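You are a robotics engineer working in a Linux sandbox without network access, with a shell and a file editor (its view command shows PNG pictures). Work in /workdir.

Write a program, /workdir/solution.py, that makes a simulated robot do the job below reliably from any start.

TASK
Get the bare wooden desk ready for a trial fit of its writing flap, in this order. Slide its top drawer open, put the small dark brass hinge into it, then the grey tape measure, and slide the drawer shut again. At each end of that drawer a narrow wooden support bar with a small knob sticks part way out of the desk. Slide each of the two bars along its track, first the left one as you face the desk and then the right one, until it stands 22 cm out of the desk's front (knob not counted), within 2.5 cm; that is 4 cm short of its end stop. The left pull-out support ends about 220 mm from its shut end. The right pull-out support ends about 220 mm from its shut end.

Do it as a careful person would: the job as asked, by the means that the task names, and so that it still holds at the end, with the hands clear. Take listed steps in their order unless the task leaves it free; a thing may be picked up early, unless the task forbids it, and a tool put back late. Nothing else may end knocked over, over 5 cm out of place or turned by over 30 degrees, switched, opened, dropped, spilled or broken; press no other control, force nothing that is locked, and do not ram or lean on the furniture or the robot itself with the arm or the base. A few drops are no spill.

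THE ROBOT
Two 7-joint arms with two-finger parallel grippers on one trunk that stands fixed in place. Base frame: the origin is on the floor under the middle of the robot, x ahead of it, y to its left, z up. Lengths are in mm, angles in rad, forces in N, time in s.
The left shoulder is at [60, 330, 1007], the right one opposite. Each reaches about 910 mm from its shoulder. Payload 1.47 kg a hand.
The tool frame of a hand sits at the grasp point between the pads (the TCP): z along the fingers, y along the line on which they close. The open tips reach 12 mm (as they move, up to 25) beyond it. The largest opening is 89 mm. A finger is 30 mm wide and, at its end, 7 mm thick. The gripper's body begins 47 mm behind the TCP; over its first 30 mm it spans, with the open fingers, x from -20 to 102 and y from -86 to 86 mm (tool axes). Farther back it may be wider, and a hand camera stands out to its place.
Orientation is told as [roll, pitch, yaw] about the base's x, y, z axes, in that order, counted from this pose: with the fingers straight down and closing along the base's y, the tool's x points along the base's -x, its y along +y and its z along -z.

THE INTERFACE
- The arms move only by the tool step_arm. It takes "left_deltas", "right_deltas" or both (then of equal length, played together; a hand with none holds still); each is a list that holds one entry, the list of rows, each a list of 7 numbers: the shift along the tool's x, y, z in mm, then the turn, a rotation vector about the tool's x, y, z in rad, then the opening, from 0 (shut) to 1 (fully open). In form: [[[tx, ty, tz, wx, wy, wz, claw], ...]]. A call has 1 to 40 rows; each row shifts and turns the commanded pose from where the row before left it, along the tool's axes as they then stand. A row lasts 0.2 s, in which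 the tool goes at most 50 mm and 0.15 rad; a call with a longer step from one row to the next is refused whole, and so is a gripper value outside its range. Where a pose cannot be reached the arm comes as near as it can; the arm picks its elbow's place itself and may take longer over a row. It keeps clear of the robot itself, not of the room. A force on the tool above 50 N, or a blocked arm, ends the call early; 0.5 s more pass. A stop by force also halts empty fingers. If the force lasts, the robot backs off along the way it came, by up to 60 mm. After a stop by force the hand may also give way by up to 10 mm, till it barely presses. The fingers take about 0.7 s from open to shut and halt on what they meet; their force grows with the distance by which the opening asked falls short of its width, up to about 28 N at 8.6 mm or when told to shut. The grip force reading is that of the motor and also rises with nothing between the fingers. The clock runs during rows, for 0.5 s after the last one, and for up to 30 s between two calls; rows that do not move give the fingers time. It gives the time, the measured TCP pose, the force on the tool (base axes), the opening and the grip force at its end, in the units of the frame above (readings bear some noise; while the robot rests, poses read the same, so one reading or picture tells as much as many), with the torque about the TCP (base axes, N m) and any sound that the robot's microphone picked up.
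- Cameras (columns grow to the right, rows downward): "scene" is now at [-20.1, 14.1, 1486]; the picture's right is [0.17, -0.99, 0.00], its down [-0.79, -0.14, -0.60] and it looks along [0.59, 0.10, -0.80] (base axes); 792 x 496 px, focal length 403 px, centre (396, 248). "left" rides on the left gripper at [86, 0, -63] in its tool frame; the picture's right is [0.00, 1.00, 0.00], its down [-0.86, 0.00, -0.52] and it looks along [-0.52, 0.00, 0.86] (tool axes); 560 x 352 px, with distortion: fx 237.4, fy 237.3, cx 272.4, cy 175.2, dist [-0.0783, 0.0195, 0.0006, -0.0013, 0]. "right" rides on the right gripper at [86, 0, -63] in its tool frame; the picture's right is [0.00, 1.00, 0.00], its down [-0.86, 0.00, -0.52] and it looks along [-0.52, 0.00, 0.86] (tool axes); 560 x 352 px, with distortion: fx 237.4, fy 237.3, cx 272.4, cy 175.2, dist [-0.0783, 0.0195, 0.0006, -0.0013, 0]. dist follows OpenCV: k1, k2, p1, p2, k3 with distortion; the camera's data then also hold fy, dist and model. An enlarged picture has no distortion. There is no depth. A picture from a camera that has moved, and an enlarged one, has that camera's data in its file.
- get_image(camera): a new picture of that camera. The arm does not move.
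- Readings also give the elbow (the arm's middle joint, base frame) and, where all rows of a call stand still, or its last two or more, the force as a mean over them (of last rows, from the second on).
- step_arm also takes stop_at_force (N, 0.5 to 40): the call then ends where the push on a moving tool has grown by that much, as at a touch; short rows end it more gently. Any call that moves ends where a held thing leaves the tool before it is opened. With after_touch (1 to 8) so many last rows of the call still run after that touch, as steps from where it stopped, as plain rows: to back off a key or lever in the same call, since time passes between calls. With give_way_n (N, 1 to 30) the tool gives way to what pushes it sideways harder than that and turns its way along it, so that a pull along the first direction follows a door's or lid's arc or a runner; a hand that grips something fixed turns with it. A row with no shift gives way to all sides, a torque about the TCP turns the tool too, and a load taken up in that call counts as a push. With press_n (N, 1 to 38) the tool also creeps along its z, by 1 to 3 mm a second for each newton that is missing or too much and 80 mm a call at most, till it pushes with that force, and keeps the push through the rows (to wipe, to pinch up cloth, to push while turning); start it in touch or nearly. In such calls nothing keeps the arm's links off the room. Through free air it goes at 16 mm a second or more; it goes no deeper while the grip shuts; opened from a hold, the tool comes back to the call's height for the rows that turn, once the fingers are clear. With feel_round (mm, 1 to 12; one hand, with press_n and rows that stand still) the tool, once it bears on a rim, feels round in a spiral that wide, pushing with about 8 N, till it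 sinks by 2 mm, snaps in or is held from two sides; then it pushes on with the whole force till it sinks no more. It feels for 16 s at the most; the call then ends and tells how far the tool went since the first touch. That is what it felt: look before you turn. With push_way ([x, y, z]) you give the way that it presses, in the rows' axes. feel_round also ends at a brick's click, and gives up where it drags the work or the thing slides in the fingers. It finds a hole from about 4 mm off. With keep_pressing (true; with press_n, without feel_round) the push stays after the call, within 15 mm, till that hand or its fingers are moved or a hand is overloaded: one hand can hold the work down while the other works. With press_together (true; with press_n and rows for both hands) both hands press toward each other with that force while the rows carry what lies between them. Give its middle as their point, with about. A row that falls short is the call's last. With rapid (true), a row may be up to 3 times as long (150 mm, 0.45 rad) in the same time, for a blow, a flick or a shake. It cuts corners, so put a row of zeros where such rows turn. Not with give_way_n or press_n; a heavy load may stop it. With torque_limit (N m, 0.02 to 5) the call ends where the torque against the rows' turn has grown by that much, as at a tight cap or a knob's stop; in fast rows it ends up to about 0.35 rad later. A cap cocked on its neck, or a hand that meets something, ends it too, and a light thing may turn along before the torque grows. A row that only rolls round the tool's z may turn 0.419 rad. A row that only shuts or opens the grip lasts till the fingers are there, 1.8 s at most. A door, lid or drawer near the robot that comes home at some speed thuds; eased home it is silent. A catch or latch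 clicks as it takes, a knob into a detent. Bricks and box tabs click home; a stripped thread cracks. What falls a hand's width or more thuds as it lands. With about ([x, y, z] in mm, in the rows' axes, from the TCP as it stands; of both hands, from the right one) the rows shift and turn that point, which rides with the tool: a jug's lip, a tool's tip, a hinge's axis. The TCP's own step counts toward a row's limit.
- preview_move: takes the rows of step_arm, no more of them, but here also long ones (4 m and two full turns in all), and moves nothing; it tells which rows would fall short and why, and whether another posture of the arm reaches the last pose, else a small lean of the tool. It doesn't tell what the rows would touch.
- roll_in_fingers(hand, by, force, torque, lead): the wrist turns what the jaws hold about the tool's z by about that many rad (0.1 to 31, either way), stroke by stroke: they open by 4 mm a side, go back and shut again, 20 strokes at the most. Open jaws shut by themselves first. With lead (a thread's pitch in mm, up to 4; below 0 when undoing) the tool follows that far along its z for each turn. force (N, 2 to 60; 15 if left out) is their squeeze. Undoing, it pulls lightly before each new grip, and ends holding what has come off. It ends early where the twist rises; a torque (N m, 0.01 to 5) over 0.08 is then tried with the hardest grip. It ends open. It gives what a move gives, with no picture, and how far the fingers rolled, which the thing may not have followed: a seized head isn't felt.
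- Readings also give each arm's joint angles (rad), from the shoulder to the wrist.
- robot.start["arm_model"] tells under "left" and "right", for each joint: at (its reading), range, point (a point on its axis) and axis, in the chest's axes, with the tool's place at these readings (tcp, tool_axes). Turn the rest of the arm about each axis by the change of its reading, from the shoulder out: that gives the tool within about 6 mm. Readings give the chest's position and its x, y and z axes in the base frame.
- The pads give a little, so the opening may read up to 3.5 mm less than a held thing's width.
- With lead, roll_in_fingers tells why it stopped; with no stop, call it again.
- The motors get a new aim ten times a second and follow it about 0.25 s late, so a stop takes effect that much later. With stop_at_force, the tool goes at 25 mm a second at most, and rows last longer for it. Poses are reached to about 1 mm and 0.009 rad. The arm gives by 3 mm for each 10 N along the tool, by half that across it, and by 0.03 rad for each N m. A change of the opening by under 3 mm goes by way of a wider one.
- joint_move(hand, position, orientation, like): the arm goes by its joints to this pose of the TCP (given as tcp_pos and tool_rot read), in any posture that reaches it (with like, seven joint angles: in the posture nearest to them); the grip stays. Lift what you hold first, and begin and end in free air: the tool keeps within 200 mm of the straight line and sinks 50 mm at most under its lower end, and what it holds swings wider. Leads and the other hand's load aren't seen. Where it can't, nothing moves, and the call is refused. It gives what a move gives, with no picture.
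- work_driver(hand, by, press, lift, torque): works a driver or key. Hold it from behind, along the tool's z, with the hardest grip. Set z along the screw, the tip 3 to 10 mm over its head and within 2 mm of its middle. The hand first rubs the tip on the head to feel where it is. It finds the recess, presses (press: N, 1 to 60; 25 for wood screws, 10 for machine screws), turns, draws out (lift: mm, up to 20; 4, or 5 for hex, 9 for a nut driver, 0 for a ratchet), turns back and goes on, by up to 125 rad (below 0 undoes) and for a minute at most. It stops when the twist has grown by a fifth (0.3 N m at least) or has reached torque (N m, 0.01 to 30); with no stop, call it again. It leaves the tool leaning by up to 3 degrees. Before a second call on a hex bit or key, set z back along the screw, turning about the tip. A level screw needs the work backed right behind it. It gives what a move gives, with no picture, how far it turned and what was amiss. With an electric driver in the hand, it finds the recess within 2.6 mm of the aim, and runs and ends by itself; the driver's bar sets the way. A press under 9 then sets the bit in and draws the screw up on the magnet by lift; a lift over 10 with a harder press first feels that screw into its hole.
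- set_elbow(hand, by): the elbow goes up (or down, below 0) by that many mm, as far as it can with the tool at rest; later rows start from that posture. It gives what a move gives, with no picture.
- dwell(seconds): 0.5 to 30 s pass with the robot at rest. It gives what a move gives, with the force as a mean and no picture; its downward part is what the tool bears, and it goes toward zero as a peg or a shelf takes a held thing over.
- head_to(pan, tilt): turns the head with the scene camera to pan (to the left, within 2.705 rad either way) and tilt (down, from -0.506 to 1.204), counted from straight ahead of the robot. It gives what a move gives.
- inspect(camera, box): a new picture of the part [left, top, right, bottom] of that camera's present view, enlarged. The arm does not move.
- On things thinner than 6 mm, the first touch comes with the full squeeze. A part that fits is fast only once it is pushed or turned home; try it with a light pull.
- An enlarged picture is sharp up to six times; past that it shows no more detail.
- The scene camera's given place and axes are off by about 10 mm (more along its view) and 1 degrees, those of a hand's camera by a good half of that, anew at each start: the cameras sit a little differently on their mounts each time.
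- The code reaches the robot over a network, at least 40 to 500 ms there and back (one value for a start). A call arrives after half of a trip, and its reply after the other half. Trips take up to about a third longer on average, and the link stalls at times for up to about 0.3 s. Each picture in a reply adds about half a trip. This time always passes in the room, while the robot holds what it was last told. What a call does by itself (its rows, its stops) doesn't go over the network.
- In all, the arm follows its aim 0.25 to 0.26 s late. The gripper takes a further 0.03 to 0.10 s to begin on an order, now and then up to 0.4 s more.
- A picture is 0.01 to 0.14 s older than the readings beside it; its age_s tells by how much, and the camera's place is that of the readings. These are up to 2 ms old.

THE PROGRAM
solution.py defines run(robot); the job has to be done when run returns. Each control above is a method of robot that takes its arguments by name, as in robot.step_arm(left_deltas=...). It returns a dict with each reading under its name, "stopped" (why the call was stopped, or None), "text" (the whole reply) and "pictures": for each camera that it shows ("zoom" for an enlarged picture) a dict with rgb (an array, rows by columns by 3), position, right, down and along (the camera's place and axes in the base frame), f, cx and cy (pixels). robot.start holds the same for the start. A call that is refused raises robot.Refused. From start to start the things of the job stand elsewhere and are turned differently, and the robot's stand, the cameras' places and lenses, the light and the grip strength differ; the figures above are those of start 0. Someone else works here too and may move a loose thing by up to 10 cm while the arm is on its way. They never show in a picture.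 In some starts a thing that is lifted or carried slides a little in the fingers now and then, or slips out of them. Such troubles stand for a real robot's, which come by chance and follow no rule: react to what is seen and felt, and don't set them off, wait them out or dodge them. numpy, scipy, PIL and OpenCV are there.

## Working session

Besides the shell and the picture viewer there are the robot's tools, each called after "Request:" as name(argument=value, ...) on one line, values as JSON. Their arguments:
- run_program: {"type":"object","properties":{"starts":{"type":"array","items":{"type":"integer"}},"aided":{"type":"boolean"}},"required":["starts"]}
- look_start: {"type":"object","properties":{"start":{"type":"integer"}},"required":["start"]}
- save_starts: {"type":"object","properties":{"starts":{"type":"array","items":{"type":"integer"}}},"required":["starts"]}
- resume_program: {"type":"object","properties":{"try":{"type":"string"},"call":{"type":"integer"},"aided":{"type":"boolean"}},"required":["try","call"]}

Start 0 reads:
time: 0.0
left_tcp_pos: [423.1, 325.7, 1058.8]
left_tool_rot: [0.0, 0.0, 0.0]
left_ft_force: [-0.5, 0.3, 0.0]
left_moment: [0.01, -0.02, -0.02]
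left_grip_width: 88.7
left_grasp_force: 0.0
left_joint angles: [-0.995, -0.599, 0.757, 2.145, 0.4, 1.466, 2.766]
left_elbow: [16.2, 197.4, 1270.2]
right_tcp_pos: [462.9, -8.4, 1039.8]
right_tool_rot: [0.0, 0.0, 0.0]
right_ft_force: [0.4, 0.6, 0.1]
right_moment: [0.03, 0.0, -0.02]
right_grip_width: 88.6
right_grasp_force: 0.0
right_joint angles: [0.48, 0.126, 0.208, 1.682, -0.026, 1.335, -2.447]
right_elbow: [133.1, -279.1, 1288.8]
chest position: [-0.0, -0.1, 1007.0]
chest axes: [[1.0, 0.0, 0.0], [0.0, 1.0, 0.0], [0.0, 0.0, 1.0]]
head pan, tilt: [0.171, 0.927]
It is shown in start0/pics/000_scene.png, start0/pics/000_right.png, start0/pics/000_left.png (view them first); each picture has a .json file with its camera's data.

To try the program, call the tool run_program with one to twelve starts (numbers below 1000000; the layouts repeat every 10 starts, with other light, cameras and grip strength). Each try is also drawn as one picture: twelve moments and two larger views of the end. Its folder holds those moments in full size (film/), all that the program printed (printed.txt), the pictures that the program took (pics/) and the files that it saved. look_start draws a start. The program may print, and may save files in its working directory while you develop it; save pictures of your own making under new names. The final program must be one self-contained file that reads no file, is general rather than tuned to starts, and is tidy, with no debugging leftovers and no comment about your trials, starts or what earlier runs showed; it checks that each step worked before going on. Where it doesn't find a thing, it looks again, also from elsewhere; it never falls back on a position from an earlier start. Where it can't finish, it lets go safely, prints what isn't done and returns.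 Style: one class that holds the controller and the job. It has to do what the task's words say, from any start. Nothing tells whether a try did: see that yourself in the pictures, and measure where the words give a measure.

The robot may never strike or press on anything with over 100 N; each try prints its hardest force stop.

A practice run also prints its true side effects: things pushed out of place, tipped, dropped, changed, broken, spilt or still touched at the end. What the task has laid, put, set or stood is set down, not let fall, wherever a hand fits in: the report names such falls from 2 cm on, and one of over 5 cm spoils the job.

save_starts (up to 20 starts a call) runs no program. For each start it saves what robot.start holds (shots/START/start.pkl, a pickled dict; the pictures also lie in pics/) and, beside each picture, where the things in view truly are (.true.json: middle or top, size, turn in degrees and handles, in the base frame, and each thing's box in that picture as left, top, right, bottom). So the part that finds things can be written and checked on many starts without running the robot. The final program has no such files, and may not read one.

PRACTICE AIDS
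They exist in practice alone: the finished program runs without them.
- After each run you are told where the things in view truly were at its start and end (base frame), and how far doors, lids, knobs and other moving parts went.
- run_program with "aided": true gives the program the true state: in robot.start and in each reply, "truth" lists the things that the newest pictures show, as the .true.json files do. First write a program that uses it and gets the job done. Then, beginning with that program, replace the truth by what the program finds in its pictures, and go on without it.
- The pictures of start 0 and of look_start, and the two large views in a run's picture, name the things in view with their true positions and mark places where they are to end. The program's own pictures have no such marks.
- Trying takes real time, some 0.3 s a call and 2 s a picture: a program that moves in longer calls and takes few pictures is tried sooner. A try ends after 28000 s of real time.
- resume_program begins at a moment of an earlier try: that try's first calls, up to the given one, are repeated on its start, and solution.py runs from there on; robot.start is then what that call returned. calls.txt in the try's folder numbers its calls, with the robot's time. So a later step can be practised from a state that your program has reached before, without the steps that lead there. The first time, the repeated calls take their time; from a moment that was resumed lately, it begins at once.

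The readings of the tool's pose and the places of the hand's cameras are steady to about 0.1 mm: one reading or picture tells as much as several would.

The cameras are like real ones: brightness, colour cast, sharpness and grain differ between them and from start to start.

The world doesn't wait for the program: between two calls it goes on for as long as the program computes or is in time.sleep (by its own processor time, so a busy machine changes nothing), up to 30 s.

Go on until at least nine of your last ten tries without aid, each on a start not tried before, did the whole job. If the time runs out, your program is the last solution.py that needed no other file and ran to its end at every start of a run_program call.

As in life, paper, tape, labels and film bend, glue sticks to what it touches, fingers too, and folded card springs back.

```bash
cd /workdir; ls -laR . | head -50; cat start0/pics/*.json; nproc; python3 --version; pip list 2>/dev/null
```

```text
.:
total 16
drwxr-xr-x  4 agent agent 4096 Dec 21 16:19 .
drwxr-xr-x 22 root  root  4096 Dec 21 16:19 ..
drwxr-xr-x  2 agent agent 4096 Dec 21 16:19 pics
drwxr-xr-x  3 agent agent 4096 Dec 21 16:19 start0

./pics:
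total 8
drwxr-xr-x 2 agent agent 4096 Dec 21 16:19 .
drwxr-xr-x 4 agent agent 4096 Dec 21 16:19 ..

./start0:
total 12
drwxr-xr-x 3 agent agent 4096 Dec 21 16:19 .
drwxr-xr-x 4 agent agent 4096 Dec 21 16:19 ..
drwxr-xr-x 2 agent agent 4096 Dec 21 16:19 pics

./start0/pics:
total 968
drwxr-xr-x 2 agent agent   4096 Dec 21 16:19 .
drwxr-xr-x 3 agent agent   4096 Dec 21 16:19 ..
-rw-r--r-- 1 agent agent    273 Jan  1  1970 000_left.json
-rw-r--r-- 1 agent agent 234755 Jan  1  1970 000_left.png
-rw-r--r-- 1 agent agent    267 Jan  1  1970 000_right.json
-rw-r--r-- 1 agent agent 246591 Jan  1  1970 000_right.png
-rw-r--r-- 1 agent agent    195 Jan  1  1970 000_scene.json
-rw-r--r-- 1 agent agent 482141 Jan  1  1970 000_scene.png
{"position": [336.4, 326.1, 1122.3], "right": [-0.0004, 1.0, -0.002], "down": [0.8563, 0.0014, 0.5165], "along": [0.5165, -0.0014, -0.8563], "f": 237.4, "cx": 272.4, "cy": 175.2, "fy": 237.3, "dist": [-0.0783, 0.0195, 0.0006, -0.0013, 0], "model": "radial", "age_s": 0.017}{"position": [376.8, -7.6, 1102.1], "right": [0.0001, 1.0, -0.0019], "down": [0.856, 0.001, 0.517], "along": [0.517, -0.0017, -0.856], "f": 237.4, "cx": 272.4, "cy": 175.2, "fy": 237.3, "dist": [-0.0783, 0.0195, 0.0006, -0.0013, 0], "model": "radial", "age_s": 0.044}{"position": [-20.1, 14.1, 1486.0], "right": [0.1698, -0.9855, 0.0], "down": [-0.7884, -0.1359, -0.5999], "along": [0.5912, 0.1019, -0.8001], "f": 402.8, "cx": 396.0, "cy": 248.0, "age_s": 0.033}2
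Python 3.13.15
```

View /workdir/start0/pics/000_scene.png

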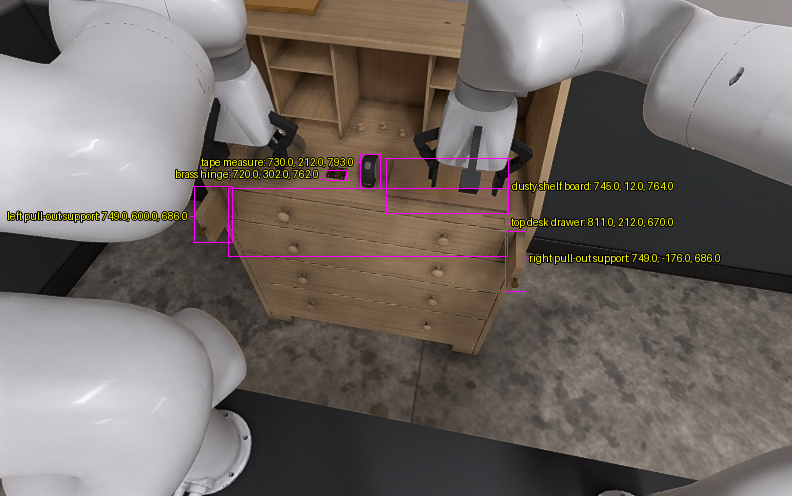

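View /workdir/start0/pics/000_right.png

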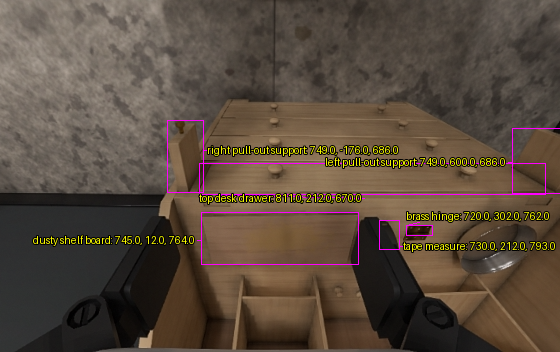

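View /workdir/start0/pics/000_left.png

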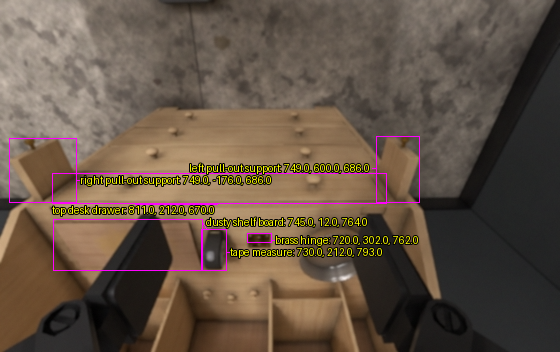

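Request:
save_starts(starts=[0,1,2,3,4,5,6,7,8,9,10,11,12,13,14,15,16,17,18,19])

```text
shots/0: start.pkl, pics/000_scene.true.json, pics/000_right.true.json, pics/000_left.true.json
shots/1: start.pkl, pics/000_scene.true.json, pics/000_right.true.json, pics/000_left.true.json
shots/2: start.pkl, pics/000_scene.true.json, pics/000_right.true.json, pics/000_left.true.json
shots/3: start.pkl, pics/000_scene.true.json, pics/000_right.true.json, pics/000_left.true.json
shots/4: start.pkl, pics/000_scene.true.json, pics/000_right.true.json, pics/000_left.true.json
shots/5: start.pkl, pics/000_scene.true.json, pics/000_right.true.json, pics/000_left.true.json
shots/6: start.pkl, pics/000_scene.true.json, pics/000_right.true.json, pics/000_left.true.json
shots/7: start.pkl, pics/000_scene.true.json, pics/000_right.true.json, pics/000_left.true.json
shots/8: start.pkl, pics/000_scene.true.json, pics/000_right.true.json, pics/000_left.true.json
shots/9: start.pkl, pics/000_scene.true.json, pics/000_right.true.json, pics/000_left.true.json
shots/10: start.pkl, pics/000_scene.true.json, pics/000_right.true.json, pics/000_left.true.json
shots/11: start.pkl, pics/000_scene.true.json, pics/000_right.true.json, pics/000_left.true.json
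shots/12: start.pkl, pics/000_scene.true.json, pics/000_right.true.json, pics/000_left.true.json
shots/13: start.pkl, pics/000_scene.true.json, pics/000_right.true.json, pics/000_left.true.json
shots/14: start.pkl, pics/000_scene.true.json, pics/000_right.true.json, pics/000_left.true.json
shots/15: start.pkl, pics/000_scene.true.json, pics/000_right.true.json, pics/000_left.true.json
shots/16: start.pkl, pics/000_scene.true.json, pics/000_right.true.json, pics/000_left.true.json
shots/17: start.pkl, pics/000_scene.true.json, pics/000_right.true.json, pics/000_left.true.json
shots/18: start.pkl, pics/000_scene.true.json, pics/000_right.true.json, pics/000_left.true.json
shots/19: start.pkl, pics/000_scene.true.json, pics/000_right.true.json, pics/000_left.true.json
```

```bash
cd /workdir; ls shots/0 shots/0/pics; cat shots/0/pics/000_scene.true.json; echo; cat shots/0/pics/000_left.true.json; echo; python3 -c "
import pickle, numpy as np
s=pickle.load(open('shots/0/start.pkl','rb'))
for k,v in s.items():
    if k=='pictures':
        for c,p in v.items():
            print(c,{a:(b if a!='rgb' else b.shape) for a,b in p.items()})
    else: print(k,':',v)
"; python3 -c "
import cv2,scipy,numpy,PIL;print(cv2.__version__,scipy.__version__,numpy.__version__,PIL.__version__)"; python3 -c "import matplotlib"; free -g
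```

```text
shots/0:
pics
start.pkl

shots/0/pics:
000_left.json
000_left.png
000_left.true.json
000_right.json
000_right.png
000_right.true.json
000_scene.json
000_scene.png
000_scene.true.json
{"time_s": 0.0, "things": [{"name": "top desk drawer", "centre": [811.0, 212.0, 670.0], "handles": [[618.0, 2.0, 686.0], [618.0, 422.0, 686.0]], "moves": "slides", "axis": [-1.0, 0.0, 0.0], "now": 0.0, "shut_open": [0.0, 300.0], "box": [228, 188, 507, 256]}, {"name": "brass hinge", "centre": [720.0, 302.0, 762.0], "size": [24.0, 50.0, 5.0], "yaw": 180.0, "tilt": 0, "foot_top_z": [760.0, 765.0], "box": [325, 170, 346, 180]}, {"name": "tape measure", "centre": [730.0, 212.0, 793.0], "size": [72.0, 32.0, 67.0], "yaw": -180.0, "tilt": 1, "foot_top_z": [760.0, 827.0], "box": [360, 154, 380, 188]}, {"name": "left pull-out support", "centre": [749.0, 600.0, 686.0], "handles": [[522.0, 600.0, 690.0]], "moves": "slides", "axis": [-1.0, 0.0, 0.0], "now": 100.0, "shut_open": [0.0, 260.0], "box": [194, 186, 232, 242]}, {"name": "right pull-out support", "centre": [749.0, -176.0, 686.0], "handles": [[522.0, -176.0, 690.0]], "moves": "slides", "axis": [-1.0, 0.0, 0.0], "now": 100.0, "shut_open": [0.0, 260.0], "box": [505, 231, 525, 291]}, {"name": "dusty shelf board", "centre": [745.0, 12.0, 764.0], "size": [300.0, 140.0, 9.0], "yaw": -89.0, "tilt": 0, "foot_top_z": [760.0, 769.0], "box": [386, 158, 508, 213]}]}
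{"time_s": 0.0, "things": [{"name": "top desk drawer", "centre": [811.0, 212.0, 670.0], "handles": [[618.0, 2.0, 686.0], [618.0, 422.0, 686.0]], "moves": "slides", "axis": [-1.0, 0.0, 0.0], "now": 0.0, "shut_open": [0.0, 300.0], "box": [52, 173, 386, 203]}, {"name": "brass hinge", "centre": [720.0, 302.0, 762.0], "size": [24.0, 50.0, 5.0], "yaw": 180.0, "tilt": 0, "foot_top_z": [760.0, 765.0], "box": [247, 233, 271, 242]}, {"name": "tape measure", "centre": [730.0, 212.0, 793.0], "size": [72.0, 32.0, 67.0], "yaw": -180.0, "tilt": 1, "foot_top_z": [760.0, 827.0], "box": [201, 229, 226, 270]}, {"name": "left pull-out support", "centre": [749.0, 600.0, 686.0], "handles": [[522.0, 600.0, 690.0]], "moves": "slides", "axis": [-1.0, 0.0, 0.0], "now": 100.0, "shut_open": [0.0, 260.0], "box": [376, 136, 419, 202]}, {"name": "right pull-out support", "centre": [749.0, -176.0, 686.0], "handles": [[522.0, -176.0, 690.0]], "moves": "slides", "axis": [-1.0, 0.0, 0.0], "now": 100.0, "shut_open": [0.0, 260.0], "box": [9, 138, 76, 202]}, {"name": "dusty shelf board", "centre": [745.0, 12.0, 764.0], "size": [300.0, 140.0, 9.0], "yaw": -89.0, "tilt": 0, "foot_top_z": [760.0, 769.0], "box": [53, 219, 202, 270]}]}
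stopped : None
text : time: 0.0
left_tcp_pos: [423.1, 325.7, 1058.8]
left_tool_rot: [0.0, 0.0, 0.0]
left_ft_force: [-0.5, 0.3, 0.0]
left_moment: [0.01, -0.02, -0.02]
left_grip_width: 88.7
left_grasp_force: 0.0
left_joint angles: [-0.995, -0.599, 0.757, 2.145, 0.4, 1.466, 2.766]
left_elbow: [16.2, 197.4, 1270.2]
right_tcp_pos: [462.9, -8.4, 1039.8]
right_tool_rot: [0.0, 0.0, 0.0]
right_ft_force: [0.4, 0.6, 0.1]
right_moment: [0.03, 0.0, -0.02]
right_grip_width: 88.6
right_grasp_force: 0.0
right_joint angles: [0.48, 0.126, 0.208, 1.682, -0.026, 1.335, -2.447]
right_elbow: [133.1, -279.1, 1288.8]
chest position: [-0.0, -0.1, 1007.0]
chest axes: [[1.0, 0.0, 0.0], [0.0, 1.0, 0.0], [0.0, 0.0, 1.0]]
head pan, tilt: [0.171, 0.927]
time : 0.0
left_tcp_pos : [423.1, 325.7, 1058.8]
left_tool_rot : [0.0, 0.0, 0.0]
left_ft_force : [-0.5, 0.3, 0.0]
left_moment : [0.01, -0.02, -0.02]
left_grip_width : 88.7
left_grasp_force : 0.0
left_joint angles : [-0.995, -0.599, 0.757, 2.145, 0.4, 1.466, 2.766]
left_elbow : [16.2, 197.4, 1270.2]
right_tcp_pos : [462.9, -8.4, 1039.8]
right_tool_rot : [0.0, 0.0, 0.0]
right_ft_force : [0.4, 0.6, 0.1]
right_moment : [0.03, 0.0, -0.02]
right_grip_width : 88.6
right_grasp_force : 0.0
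right_joint angles : [0.48, 0.126, 0.208, 1.682, -0.026, 1.335, -2.447]
right_elbow : [133.1, -279.1, 1288.8]
chest position : [-0.0, -0.1, 1007.0]
chest axes : [[1.0, 0.0, 0.0], [0.0, 1.0, 0.0], [0.0, 0.0, 1.0]]
head pan, tilt : [0.171, 0.927]
scene {'position': array([ -20.1,   14.1, 1486. ]), 'right': array([ 0.1698, -0.9855,  0.    ]), 'down': array([-0.7884, -0.1359, -0.5999]), 'along': array([ 0.5912,  0.1019, -0.8001]), 'f': 402.8, 'cx': 396.0, 'cy': 248.0, 'age_s': 0.033, 'rgb': (496, 792, 3)}
right {'position': array([ 376.8,   -7.6, 1102.1]), 'right': array([ 1.0e-04,  1.0e+00, -1.9e-03]), 'down': array([0.856, 0.001, 0.517]), 'along': array([ 0.517 , -0.0017, -0.856 ]), 'f': 237.4, 'cx': 272.4, 'cy': 175.2, 'fy': 237.3, 'dist': array([-0.0783,  0.0195,  0.0006, -0.0013,  0.    ]), 'model': 'radial', 'age_s': 0.044, 'rgb': (352, 560, 3)}
left {'position': array([ 336.4,  326.1, 1122.3]), 'right': array([-4.e-04,  1.e+00, -2.e-03]), 'down': array([0.8563, 0.0014, 0.5165]), 'along': array([ 0.5165, -0.0014, -0.8563]), 'f': 237.4, 'cx': 272.4, 'cy': 175.2, 'fy': 237.3, 'dist': array([-0.0783,  0.0195,  0.0006, -0.0013,  0.    ]), 'model': 'radial', 'age_s': 0.017, 'rgb': (352, 560, 3)}
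arm_model : {'left': {'at': [-0.99519, -0.59847, 0.758, 2.14431, 0.40003, 1.46608, 2.76582], 'range': [[-3.05433, 3.05433], [-2.02458, 2.05949], [-3.05433, 3.05433], [-0.05236, 3.15905], [-3.05433, 3.05433], [-1.65806, 3.10669], [-3.05433, 3.05433]], 'point': [[60.0, 330.0, 0.0], [60.0, 330.0, 0.0], [-29.9, 191.5, 242.1], [17.6, 198.3, 263.5], [352.4, 297.9, 298.7], [352.4, 297.9, 298.7], [423.1, 325.8, 201.7]], 'axis': [[0.0, 0.0, -1.0], [-0.8388, 0.5444, 0.0], [0.3067, 0.4726, -0.8261], [-0.3, 0.8717, 0.3873], [-0.9252, -0.3649, 0.1046], [-0.3669, 0.9303, 0.0001], [0.0002, 0.0, 1.0]], 'slides': [False, False, False, False, False, False, False], 'tcp': [423.1, 325.8, 51.9], 'tool_axes': [[-1.0, 0.0001, 0.0002], [0.0001, 1.0, 0.0], [-0.0002, 0.0, -1.0]]}, 'right': {'at': [0.48049, 0.12619, 0.20822, 1.68337, -0.02688, 1.33465, -2.44765], 'range': [[-3.05433, 3.05433], [-2.02458, 2.05949], [-3.05433, 3.05433], [-0.05236, 3.15905], [-3.05433, 3.05433], [-1.65806, 3.10669], [-3.05433, 3.05433]], 'point': [[60.0, -330.0, 0.0], [60.0, -330.0, 0.0], [92.7, -313.0, 290.7], [132.9, -279.8, 284.2], [404.3, -57.0, 279.5], [404.3, -57.0, 279.5], [462.7, -8.4, 182.5]], 'axis': [[0.0, 0.0, 1.0], [-0.4622, 0.8868, 0.0], [0.1116, 0.0582, 0.992], [-0.634, 0.7729, 0.026], [0.7478, 0.6214, -0.2338], [-0.6391, 0.7691, -0.0001], [0.0002, 0.0001, -1.0]], 'slides': [False, False, False, False, False, False, False], 'tcp': [462.8, -8.4, 32.7], 'tool_axes': [[-1.0, 0.0007, -0.0002], [0.0007, 1.0, 0.0001], [0.0002, 0.0001, -1.0]]}}
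4.12.0 1.16.1 2.3.5 12.3.0
               total        used        free      shared  buff/cache   available
Mem:               3           0           3           0           0           3
Swap:              0           0           0Traceback (most recent call last):
  File "<string>", line 1, in <module>
    import matplotlib
ModuleNotFoundError: No module named 'matplotlib'
```

```bash
cd /workdir; mkdir -p v; python3 -c "
import pickle, numpy as np, cv2
ims=[]
for i in range(10):
    s=pickle.load(open(f'shots/{i}/start.pkl','rb'))
    im=s['pictures']['scene']['rgb'][:,:,::-1].copy()
    cv2.putText(im,str(i),(10,30),0,1,(0,0,255),2)
    ims.append(im)
cv2.imwrite('v/a.png',np.vstack([np.hstack(ims[0:2]),np.hstack(ims[2:4]),np.hstack(ims[4:6])]))
cv2.imwrite('v/b.png',np.vstack([np.hstack(ims[6:8]),np.hstack(ims[8:10])]))
"
```

```text
(no output)
```

View /workdir/v/a.png

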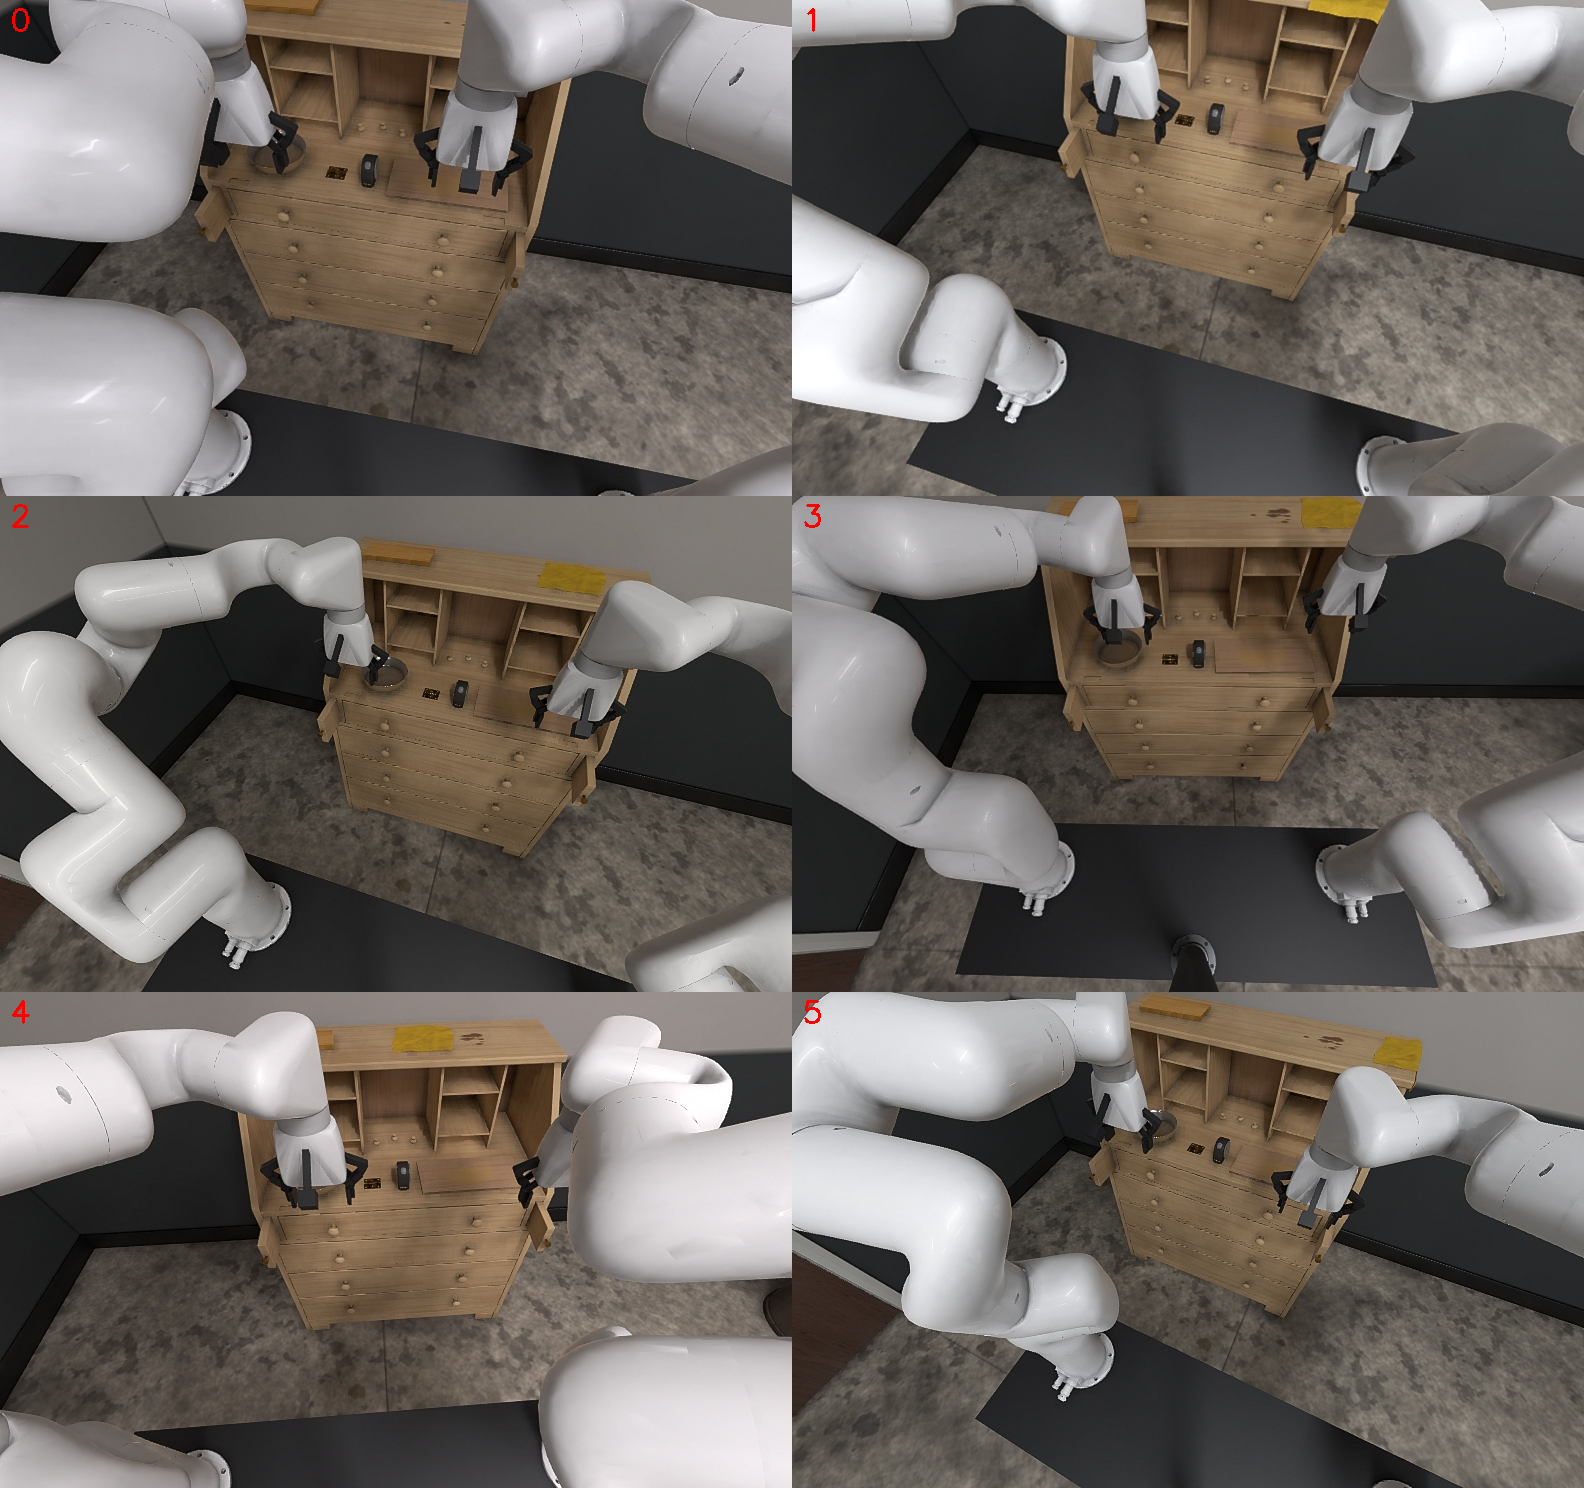

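View /workdir/v/b.png

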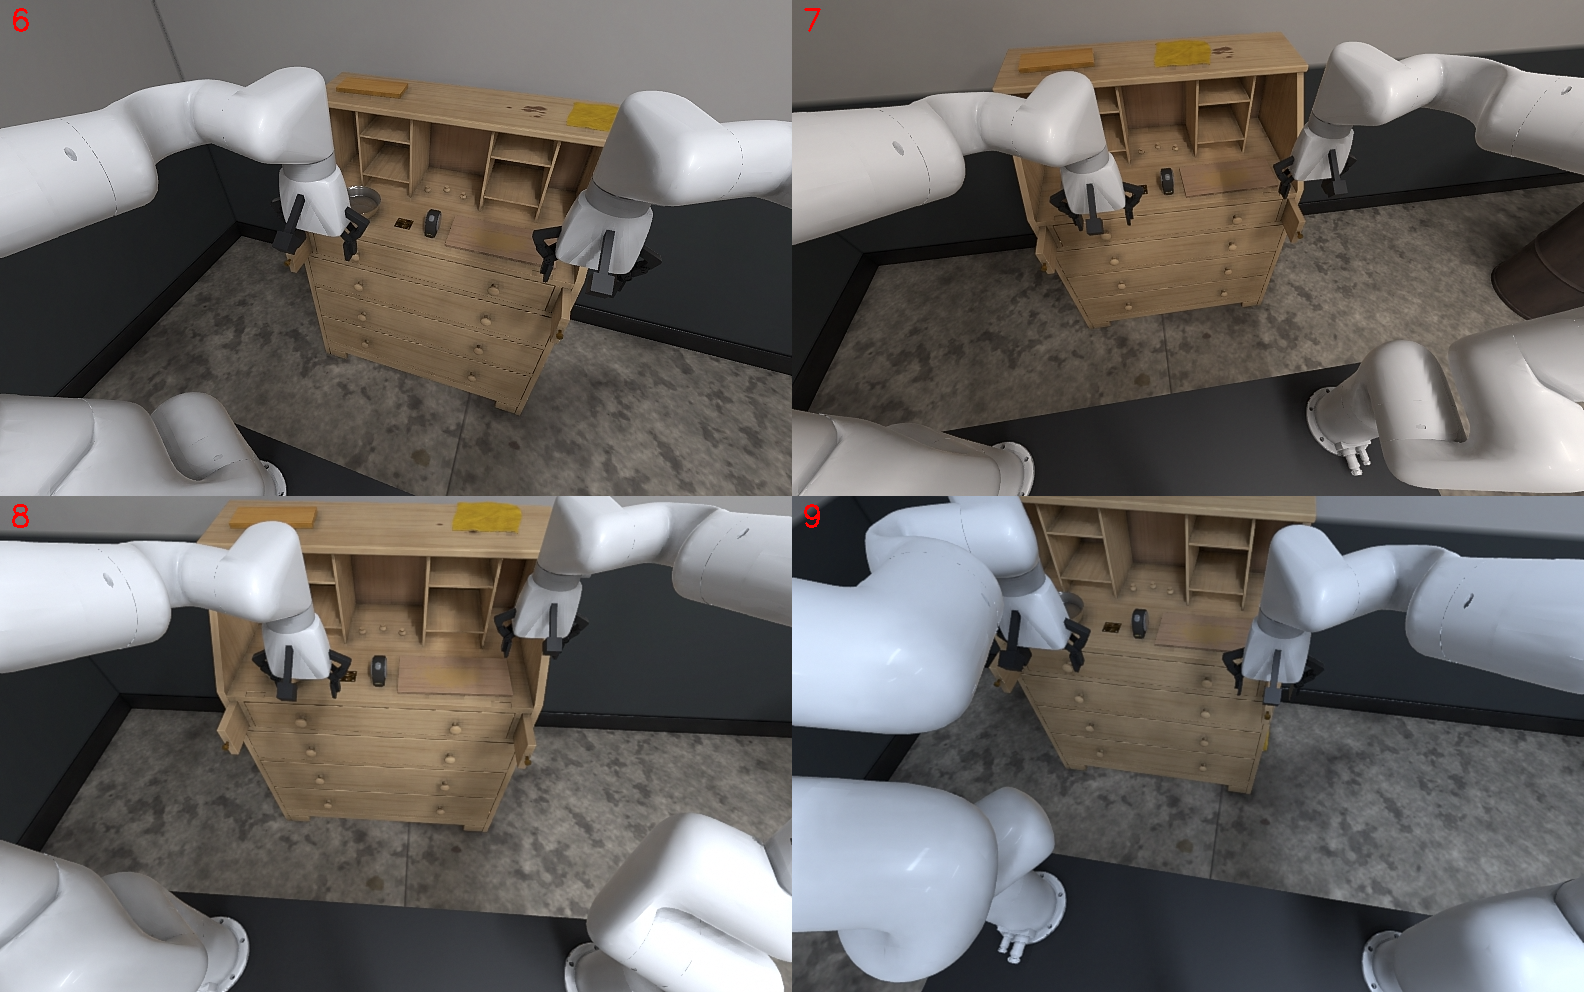

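```bash
cd /workdir; cat > v/tab.py <<'E'
import pickle, numpy as np, json, glob
for i in range(20):
    s=pickle.load(open(f'shots/{i}/start.pkl','rb'))
    T={}
    for f in glob.glob(f'shots/{i}/pics/*.true.json'):
        for t in json.load(open(f))['things']: T[t['name']]=t
    d=T['top desk drawer']; ax=-np.array(d['axis']); H=np.array(d['handles']); m=H.mean(0)
    u=H[1]-H[0]; u/=np.linalg.norm(u); yaw=np.degrees(np.arctan2(-u[0],u[1])); ax=np.array([u[1],-u[0],0])
    def loc(p):
        p=np.array(p)-m; return np.round([p@ax,p@u,p[2]+m[2]]).astype(int).tolist()
    print(i,'mid',m,'yaw %.1f'%yaw,'cam',s['pictures']['scene']['position'],s['pictures']['scene']['f'],s['head pan, tilt'],'L',s['left_tcp_pos'],'R',s['right_tcp_pos'], s['chest position'])
    if i<11:
      for n,t in T.items():
        if 'support' in n: print('    ',n,loc(t['handles'][0]),t['now'],end=';')
        elif 'drawer' not in n: print('    ',n,loc(t['centre']),round(t['yaw']-yaw),t['size'],end=';')
      print()
E
python3 v/tab.py
```

```text
0 mid [618. 212. 686.] yaw -0.0 cam [ -20.1   14.1 1486. ] 402.8 [0.171, 0.927] L [423.1, 325.7, 1058.8] R [462.9, -8.4, 1039.8] [-0.0, -0.1, 1007.0]
     brass hinge [102, 90, 762] 180 [24.0, 50.0, 5.0];     tape measure [112, 0, 793] -180 [72.0, 32.0, 67.0];     left pull-out support [-96, 388, 690] 100.0;     right pull-out support [-96, -388, 690] 100.0;     dusty shelf board [127, -200, 764] -89 [300.0, 140.0, 9.0];
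1 mid [690. 150. 686.] yaw -0.0 cam [ -28.5   19.9 1478.4] 369.1 [0.264, 1.023] L [464.6, 241.8, 1004.5] R [445.8, -123.4, 1009.6] [-0.0, -0.1, 1007.0]
     brass hinge [102, 90, 762] 180 [24.0, 50.0, 5.0];     tape measure [112, 0, 793] -180 [72.0, 32.0, 67.0];     left pull-out support [-96, 388, 690] 100.0;     right pull-out support [-96, -388, 690] 100.0;
2 mid [668.  64. 686.] yaw -0.0 cam [ -18.8   25.5 1490.9] 338.4 [0.297, 0.869] L [553.2, 302.1, 978.3] R [534.4, -164.4, 976.5] [0.1, -0.0, 1007.0]
     brass hinge [103, 90, 762] 180 [24.0, 50.0, 5.0];     tape measure [112, 0, 793] 180 [72.0, 32.0, 67.0];     left pull-out support [-96, 388, 690] 100.0;     right pull-out support [-96, -388, 690] 100.0;     steel parts dish [127, 250, 781] 180 [150.0, 146.0, 42.0];     dusty shelf board [127, -200, 764] -89 [300.0, 140.0, 9.0];
3 mid [568.  -8. 686.] yaw -0.0 cam [-2.8600e+01  1.2000e+00  1.4758e+03] 311.8 [0.016, 1.058] L [557.6, 166.8, 958.6] R [558.5, -307.8, 993.0] [-0.0, 0.0, 1006.8]
     brass hinge [103, 90, 762] 180 [24.0, 50.0, 5.0];     tape measure [112, 0, 793] 180 [72.0, 32.0, 67.0];     left pull-out support [-96, 388, 690] 100.0;     right pull-out support [-96, -388, 690] 100.0;     steel parts dish [127, 250, 781] 180 [150.0, 146.0, 42.0];     dusty shelf board [127, -200, 764] -89 [300.0, 140.0, 9.0];Traceback (most recent call last):
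  File "/workdir/v/tab.py", line 15, in <module>
    elif 'drawer' not in n: print('    ',n,loc(t['centre']),round(t['yaw']-yaw),t['size'],end=';')
                                                                  ~^^^^^^^
KeyError: 'yaw'
```

```bash
cd /workdir; sed -i "s/round(t\['yaw'\]-yaw),t\['size'\]/round(t.get('yaw',999)-yaw),t.get('size')/; s/if i<11:/if i<12:/; s/'cam',s\['pictures'\]\['scene'\]\['position'\]/'cam',s['pictures']['scene']['position'].round().tolist()/" v/tab.py; python3 v/tab.py | tail -n +7
```

```text
3 mid [568.  -8. 686.] yaw -0.0 cam [-29.0, 1.0, 1476.0] 311.8 [0.016, 1.058] L [557.6, 166.8, 958.6] R [558.5, -307.8, 993.0] [-0.0, 0.0, 1006.8]
     brass hinge [103, 90, 762] 180 [24.0, 50.0, 5.0];     tape measure [112, 0, 793] 180 [72.0, 32.0, 67.0];     left pull-out support [-96, 388, 690] 100.0;     right pull-out support [-96, -388, 690] 100.0;     steel parts dish [127, 250, 781] 180 [150.0, 146.0, 42.0];     dusty shelf board [127, -200, 764] -89 [300.0, 140.0, 9.0];     yellow buffing cloth [348, -347, 1061] 999 None;     small wooden knob [300, -51, 770] 180 [23.0, 23.0, 21.0];     dyed sample board [342, 270, 1067] -87 [200.0, 90.0, 14.0];
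4 mid [668. -84. 686.] yaw -0.0 cam [-17.0, -6.0, 1489.0] 356.1 [-0.073, 0.89] L [454.2, 89.5, 1030.3] R [429.3, -317.8, 1022.3] [-0.0, 0.1, 1006.9]
     brass hinge [103, 90, 762] 180 [24.0, 50.0, 5.0];     tape measure [112, 0, 793] 180 [72.0, 32.0, 67.0];     left pull-out support [-96, 388, 690] 100.0;     right pull-out support [-96, -388, 690] 100.0;     steel parts dish [127, 250, 781] 180 [150.0, 146.0, 42.0];     dusty shelf board [127, -200, 764] -89 [300.0, 140.0, 9.0];
5 mid [668. 299. 686.] yaw -0.0 cam [-30.0, 33.0, 1482.0] 327.4 [0.431, 0.979] L [455.7, 408.5, 1025.1] R [462.8, 2.6, 975.3] [-0.1, -0.0, 1007.0]
     brass hinge [102, 90, 762] 180 [24.0, 50.0, 5.0];     tape measure [112, 0, 793] -180 [72.0, 32.0, 67.0];     left pull-out support [-96, 388, 690] 100.0;     right pull-out support [-96, -388, 690] 100.0;     dusty shelf board [127, -200, 764] -89 [300.0, 140.0, 9.0];     steel parts dish [127, 250, 781] -180 [150.0, 146.0, 42.0];
6 mid [718. 222. 686.] yaw -0.0 cam [-14.0, 32.0, 1502.0] 383.5 [0.351, 0.747] L [388.6, 308.7, 1058.6] R [450.9, -103.9, 1054.8] [-0.0, 0.1, 1007.1]
     brass hinge [102, 90, 762] 180 [24.0, 50.0, 5.0];     tape measure [112, 0, 793] -180 [72.0, 32.0, 67.0];     left pull-out support [-96, 388, 690] 100.0;     right pull-out support [-96, -388, 690] 100.0;
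7 mid [668. -69. 686.] yaw -0.0 cam [-20.0, -14.0, 1487.0] 331.7 [-0.173, 0.92] L [454.3, 87.9, 988.6] R [473.2, -346.1, 994.0] [0.1, -0.1, 1007.1]
     brass hinge [103, 90, 762] 180 [24.0, 50.0, 5.0];     tape measure [112, 0, 793] 180 [72.0, 32.0, 67.0];     left pull-out support [-96, 388, 690] 100.0;     right pull-out support [-96, -388, 690] 100.0;     dusty shelf board [127, -200, 764] -89 [300.0, 140.0, 9.0];     steel parts dish [127, 250, 781] 180 [150.0, 146.0, 42.0];
8 mid [633. 100. 686.] yaw -0.0 cam [-18.0, 5.0, 1487.0] 381.9 [0.065, 0.918] L [480.5, 199.0, 979.7] R [607.4, -225.8, 984.2] [-0.1, -0.3, 1007.0]
     brass hinge [103, 90, 762] 180 [24.0, 50.0, 5.0];     tape measure [112, 0, 793] 180 [72.0, 32.0, 67.0];     left pull-out support [-96, 388, 690] 100.0;     right pull-out support [-96, -388, 690] 100.0;     dusty shelf board [127, -200, 764] -89 [300.0, 140.0, 9.0];     steel parts dish [127, 250, 781] 180 [150.0, 146.0, 42.0];     yellow buffing cloth [383, -255, 1061] 999 None;
9 mid [718. 298. 686.] yaw -0.0 cam [-21.0, 13.0, 1480.0] 381.3 [0.154, 0.972] L [417.0, 333.4, 1031.0] R [460.3, -49.9, 970.2] [0.1, 0.1, 1007.1]
     brass hinge [103, 90, 762] 180 [24.0, 50.0, 5.0];     tape measure [112, 0, 793] 180 [72.0, 32.0, 67.0];     left pull-out support [-96, 388, 690] 100.0;     right pull-out support [-96, -388, 690] 100.0;
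10 mid [618. 212. 686.] yaw -0.0 cam [-25.0, 39.0, 1490.0] 311.1 [0.473, 0.881] L [461.5, 444.4, 1019.0] R [522.7, -23.4, 1058.3] [-0.0, -0.1, 1007.0]
     brass hinge [103, 90, 762] 180 [24.0, 50.0, 5.0];     tape measure [112, 0, 793] 180 [72.0, 32.0, 67.0];     left pull-out support [-96, 388, 690] 100.0;     right pull-out support [-96, -388, 690] 100.0;     dusty shelf board [127, -200, 764] -89 [300.0, 140.0, 9.0];     steel parts dish [127, 250, 781] 180 [150.0, 146.0, 42.0];
11 mid [690. 150. 686.] yaw -0.0 cam [-22.0, 23.0, 1486.0] 351.5 [0.278, 0.932] L [410.8, 213.4, 1059.0] R [526.9, -81.3, 953.3] [0.1, -0.1, 1007.3]
     brass hinge [103, 90, 762] 180 [24.0, 50.0, 5.0];     tape measure [112, 0, 793] 180 [72.0, 32.0, 67.0];     left pull-out support [-96, 388, 690] 100.0;     right pull-out support [-96, -388, 690] 100.0;     dusty shelf board [127, -200, 764] -89 [300.0, 140.0, 9.0];
12 mid [668.  64. 686.] yaw -0.0 cam [-9.0, -11.0, 1498.0] 390.0 [-0.115, 0.778] L [486.9, 219.5, 975.3] R [429.5, -172.9, 1033.4] [0.1, -0.2, 1006.9]
13 mid [568.  -8. 686.] yaw -0.0 cam [-28.0, -7.0, 1477.0] 374.2 [-0.096, 1.044] L [452.5, 96.7, 1026.5] R [428.9, -304.3, 1051.1] [-0.2, -0.1, 1007.1]
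14 mid [668. -84. 686.] yaw -0.0 cam [-11.0, -8.0, 1497.0] 400.7 [-0.084, 0.798] L [389.9, 34.6, 1059.0] R [546.1, -333.7, 968.7] [-0.2, 0.0, 1007.1]
15 mid [668. 299. 686.] yaw -0.0 cam [-39.0, 54.0, 1486.0] 317.0 [0.707, 0.93] L [432.2, 458.5, 1049.1] R [462.1, -27.4, 1027.6] [0.0, -0.1, 1007.2]
16 mid [718. 222. 686.] yaw -0.0 cam [-12.0, 22.0, 1499.0] 355.6 [0.234, 0.775] L [430.5, 316.2, 1051.7] R [521.9, -27.1, 1052.4] [-0.0, -0.2, 1006.9]
17 mid [668. -69. 686.] yaw -0.0 cam [-9.0, 1.0, 1500.0] 337.6 [0.01, 0.764] L [571.5, 169.7, 960.1] R [570.5, -334.9, 951.2] [-0.0, -0.1, 1006.9]
18 mid [633. 100. 686.] yaw -0.0 cam [-26.0, -5.0, 1479.0] 395.5 [-0.068, 1.019] L [460.1, 271.5, 1024.0] R [447.9, -116.3, 992.6] [0.1, -0.1, 1006.9]
19 mid [718. 298. 686.] yaw -0.0 cam [-21.0, 41.0, 1496.0] 354.7 [0.463, 0.806] L [425.2, 479.5, 1051.6] R [463.0, 4.2, 1016.7] [-0.1, -0.1, 1006.9]
```

```bash
cd /workdir; mkdir -p dev; cat > dev/lib.py <<'E'
import numpy as np, cv2, pickle, time
from scipy.spatial.transform import Rotation as Rot
R0=np.diag([-1.,1,-1])
def rpy(r,p,y): return Rot.from_euler('xyz',[r,p,y]).as_matrix()@R0
def tilt(a,yaw=0.): return rpy(0,-np.radians(a),np.radians(yaw))
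class B:
    def __init__(s,robot):
        s.r=robot; s.st=dict(robot.start); s.g={h:1.0 for h in('left','right')}; s.n=0; s.log=[]
        s.truth={}
        s.upd(robot.start)
    def upd(s,o):
        s.st.update(o)
        for t in (o.get('truth') or []) if not isinstance(o.get('truth'),dict) else o['truth'].get('things',[]):
            s.truth[t['name']]=t
        return o
    def pose(s,h): return np.array(s.st[h+'_tcp_pos']),rpy(*s.st[h+'_tool_rot'])
    def rows(s,h,p,R,g,step=40,turn=0.12,n=None):
        p0,Ra=s.pose(h); p=np.array(p,float)
        if R is None: R=Ra
        w=Rot.from_matrix(Ra.T@R).as_rotvec()
        n=n or max(1,int(np.ceil(np.linalg.norm(p-p0)/step)),int(np.ceil(np.linalg.norm(w)/turn)))
        out=[]
        for i in range(n):
            Ri=Ra@Rot.from_rotvec(w*i/n).as_matrix()
            out.append([*map(float,Ri.T@(p-p0)/n),*map(float,w/n),float(g)])
        return out
    def show(s,h,tag=''):
        o=s.st
        print(tag,h,'t',o['time'],o[h+'_tcp_pos'],o[h+'_tool_rot'],'F',o[h+'_ft_force'],'w',o[h+'_grip_width'],o[h+'_grasp_force'],'q',o[h+'_joint angles'],'stop',o['stopped'])
    def move(s,h,p,R=None,g=None,step=40,n=None,tag='',**k):
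        if g is not None: s.g[h]=g
        rows=s.rows(h,p,R,s.g[h],step,n=n)
        for i in range(0,len(rows),40):
            o=s.upd(s.r.step_arm(**{h+'_deltas':[rows[i:i+40]]},**k))
            if o['stopped']: break
        s.show(h,tag+' ->%s'%np.round(p,1).tolist())
        return o
    def grip(s,h,g):
        s.g[h]=g
        o=s.upd(s.r.step_arm(**{h+'_deltas':[[[0,0,0,0,0,0,g]]]})); s.show(h,'grip'); return o
    def keep(s,name,pic,extra=None):
        d=dict(pic); d['truth']=dict(s.truth); d['st']={k:v for k,v in s.st.items() if k not in('pictures','arm_model','truth')}
        pickle.dump(d,open(name+'.pkl','wb')); cv2.imwrite(name+'.png',pic['rgb'][:,:,::-1]); return pic
    def pic(s,cam,name):
        o=s.upd(s.r.get_image(camera=cam)); return s.keep(name,o['pictures'][cam])
    def zoom(s,cam,box,name):
        o=s.upd(s.r.inspect(camera=cam,box=[int(b) for b in box])); return s.keep(name,o['pictures']['zoom'])
def proj(pic,P):
    d=np.atleast_2d(P)-pic['position']; x=d@pic['right']/(d@pic['along']); y=d@pic['down']/(d@pic['along'])
    if 'dist' in pic:
        k1,k2,p1,p2,k3=pic['dist']; r2=x*x+y*y; k=1+k1*r2+k2*r2*r2+k3*r2**3
        x,y=x*k+2*p1*x*y+p2*(r2+2*x*x),y*k+p1*(r2+2*y*y)+2*p2*x*y
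    return np.c_[pic['cx']+pic['f']*x,pic['cy']+pic.get('fy',pic['f'])*y]
def ray(pic,uv):
    uv=np.atleast_2d(np.array(uv,float))
    K=np.array([[pic['f'],0,pic['cx']],[0,pic.get('fy',pic['f']),pic['cy']],[0,0,1]])
    xy=cv2.undistortPoints(uv.reshape(-1,1,2),K,np.array(pic.get('dist',np.zeros(5)),float)).reshape(-1,2)
    return xy[:,:1]*pic['right']+xy[:,1:]*pic['down']+pic['along']
def hit(pic,uv,axis,val):
    d=ray(pic,uv); return pic['position']+d*((val-pic['position'][axis])/d[:,axis])[:,None]
E
cat > dev/e1.py <<'E'
def run(robot):
    b=B(robot); print(type(robot.start['truth']), str(robot.start['truth'])[:300])
    m=np.array(b.truth['top desk drawer']['handles']).mean(0)
    t=time.time()
    o=b.move('left',[350,480,1000],tilt(0)); print(o['text'],list(o['pictures']),time.time()-t)
    b.move('right',[350,-430,1000],tilt(0))
    o=b.upd(robot.head_to(pan=float(np.arctan2(m[1],m[0])),tilt=0.85)); print(o['text'],list(o['pictures']))
    p=b.pic('scene','s0')
    def zb(cam,p,P,w,name):
        u,v=proj(p,np.array(P,float))[0]; z=b.zoom(cam,[u-w,v-w*.63,u+w,v+w*.63],name); print(name,{k:(v if k!='rgb' else v.shape) for k,v in z.items()})
    zb('scene',p,m+[50,0,50],190,'s1')
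    zb('scene',p,m+[100,50,80],60,'s2')
    zb('scene',p,m+[-50,330,0],60,'s3')
    b.move('left',m+[-130,210,60],tilt(45)); p=b.pic('left','l0'); zb('left',p,m+[0,210,0],60,'l1')
    b.move('left',m+[-200,388,90],tilt(45)); p=b.pic('left','l2'); zb('left',p,m+[-96,388,0],60,'l3')
    b.move('left',m+[-130,280,120],tilt(0)); p=b.pic('left','l4'); zb('left',p,m+[-50,388,0],100,'l5')
    b.move('left',m+[50,90,200],tilt(25)); p=b.pic('left','l6'); zb('left',p,m+[102,50,80],100,'l7')
    b.move('left',m+[100,90,200],tilt(0)); p=b.pic('left','l8'); zb('left',p,m+[102,90,76],50,'l9')
    zb('left',p,m+[112,0,106],70,'l10')
E
cat dev/lib.py dev/e1.py > solution.py
```

```text
(no output)
```

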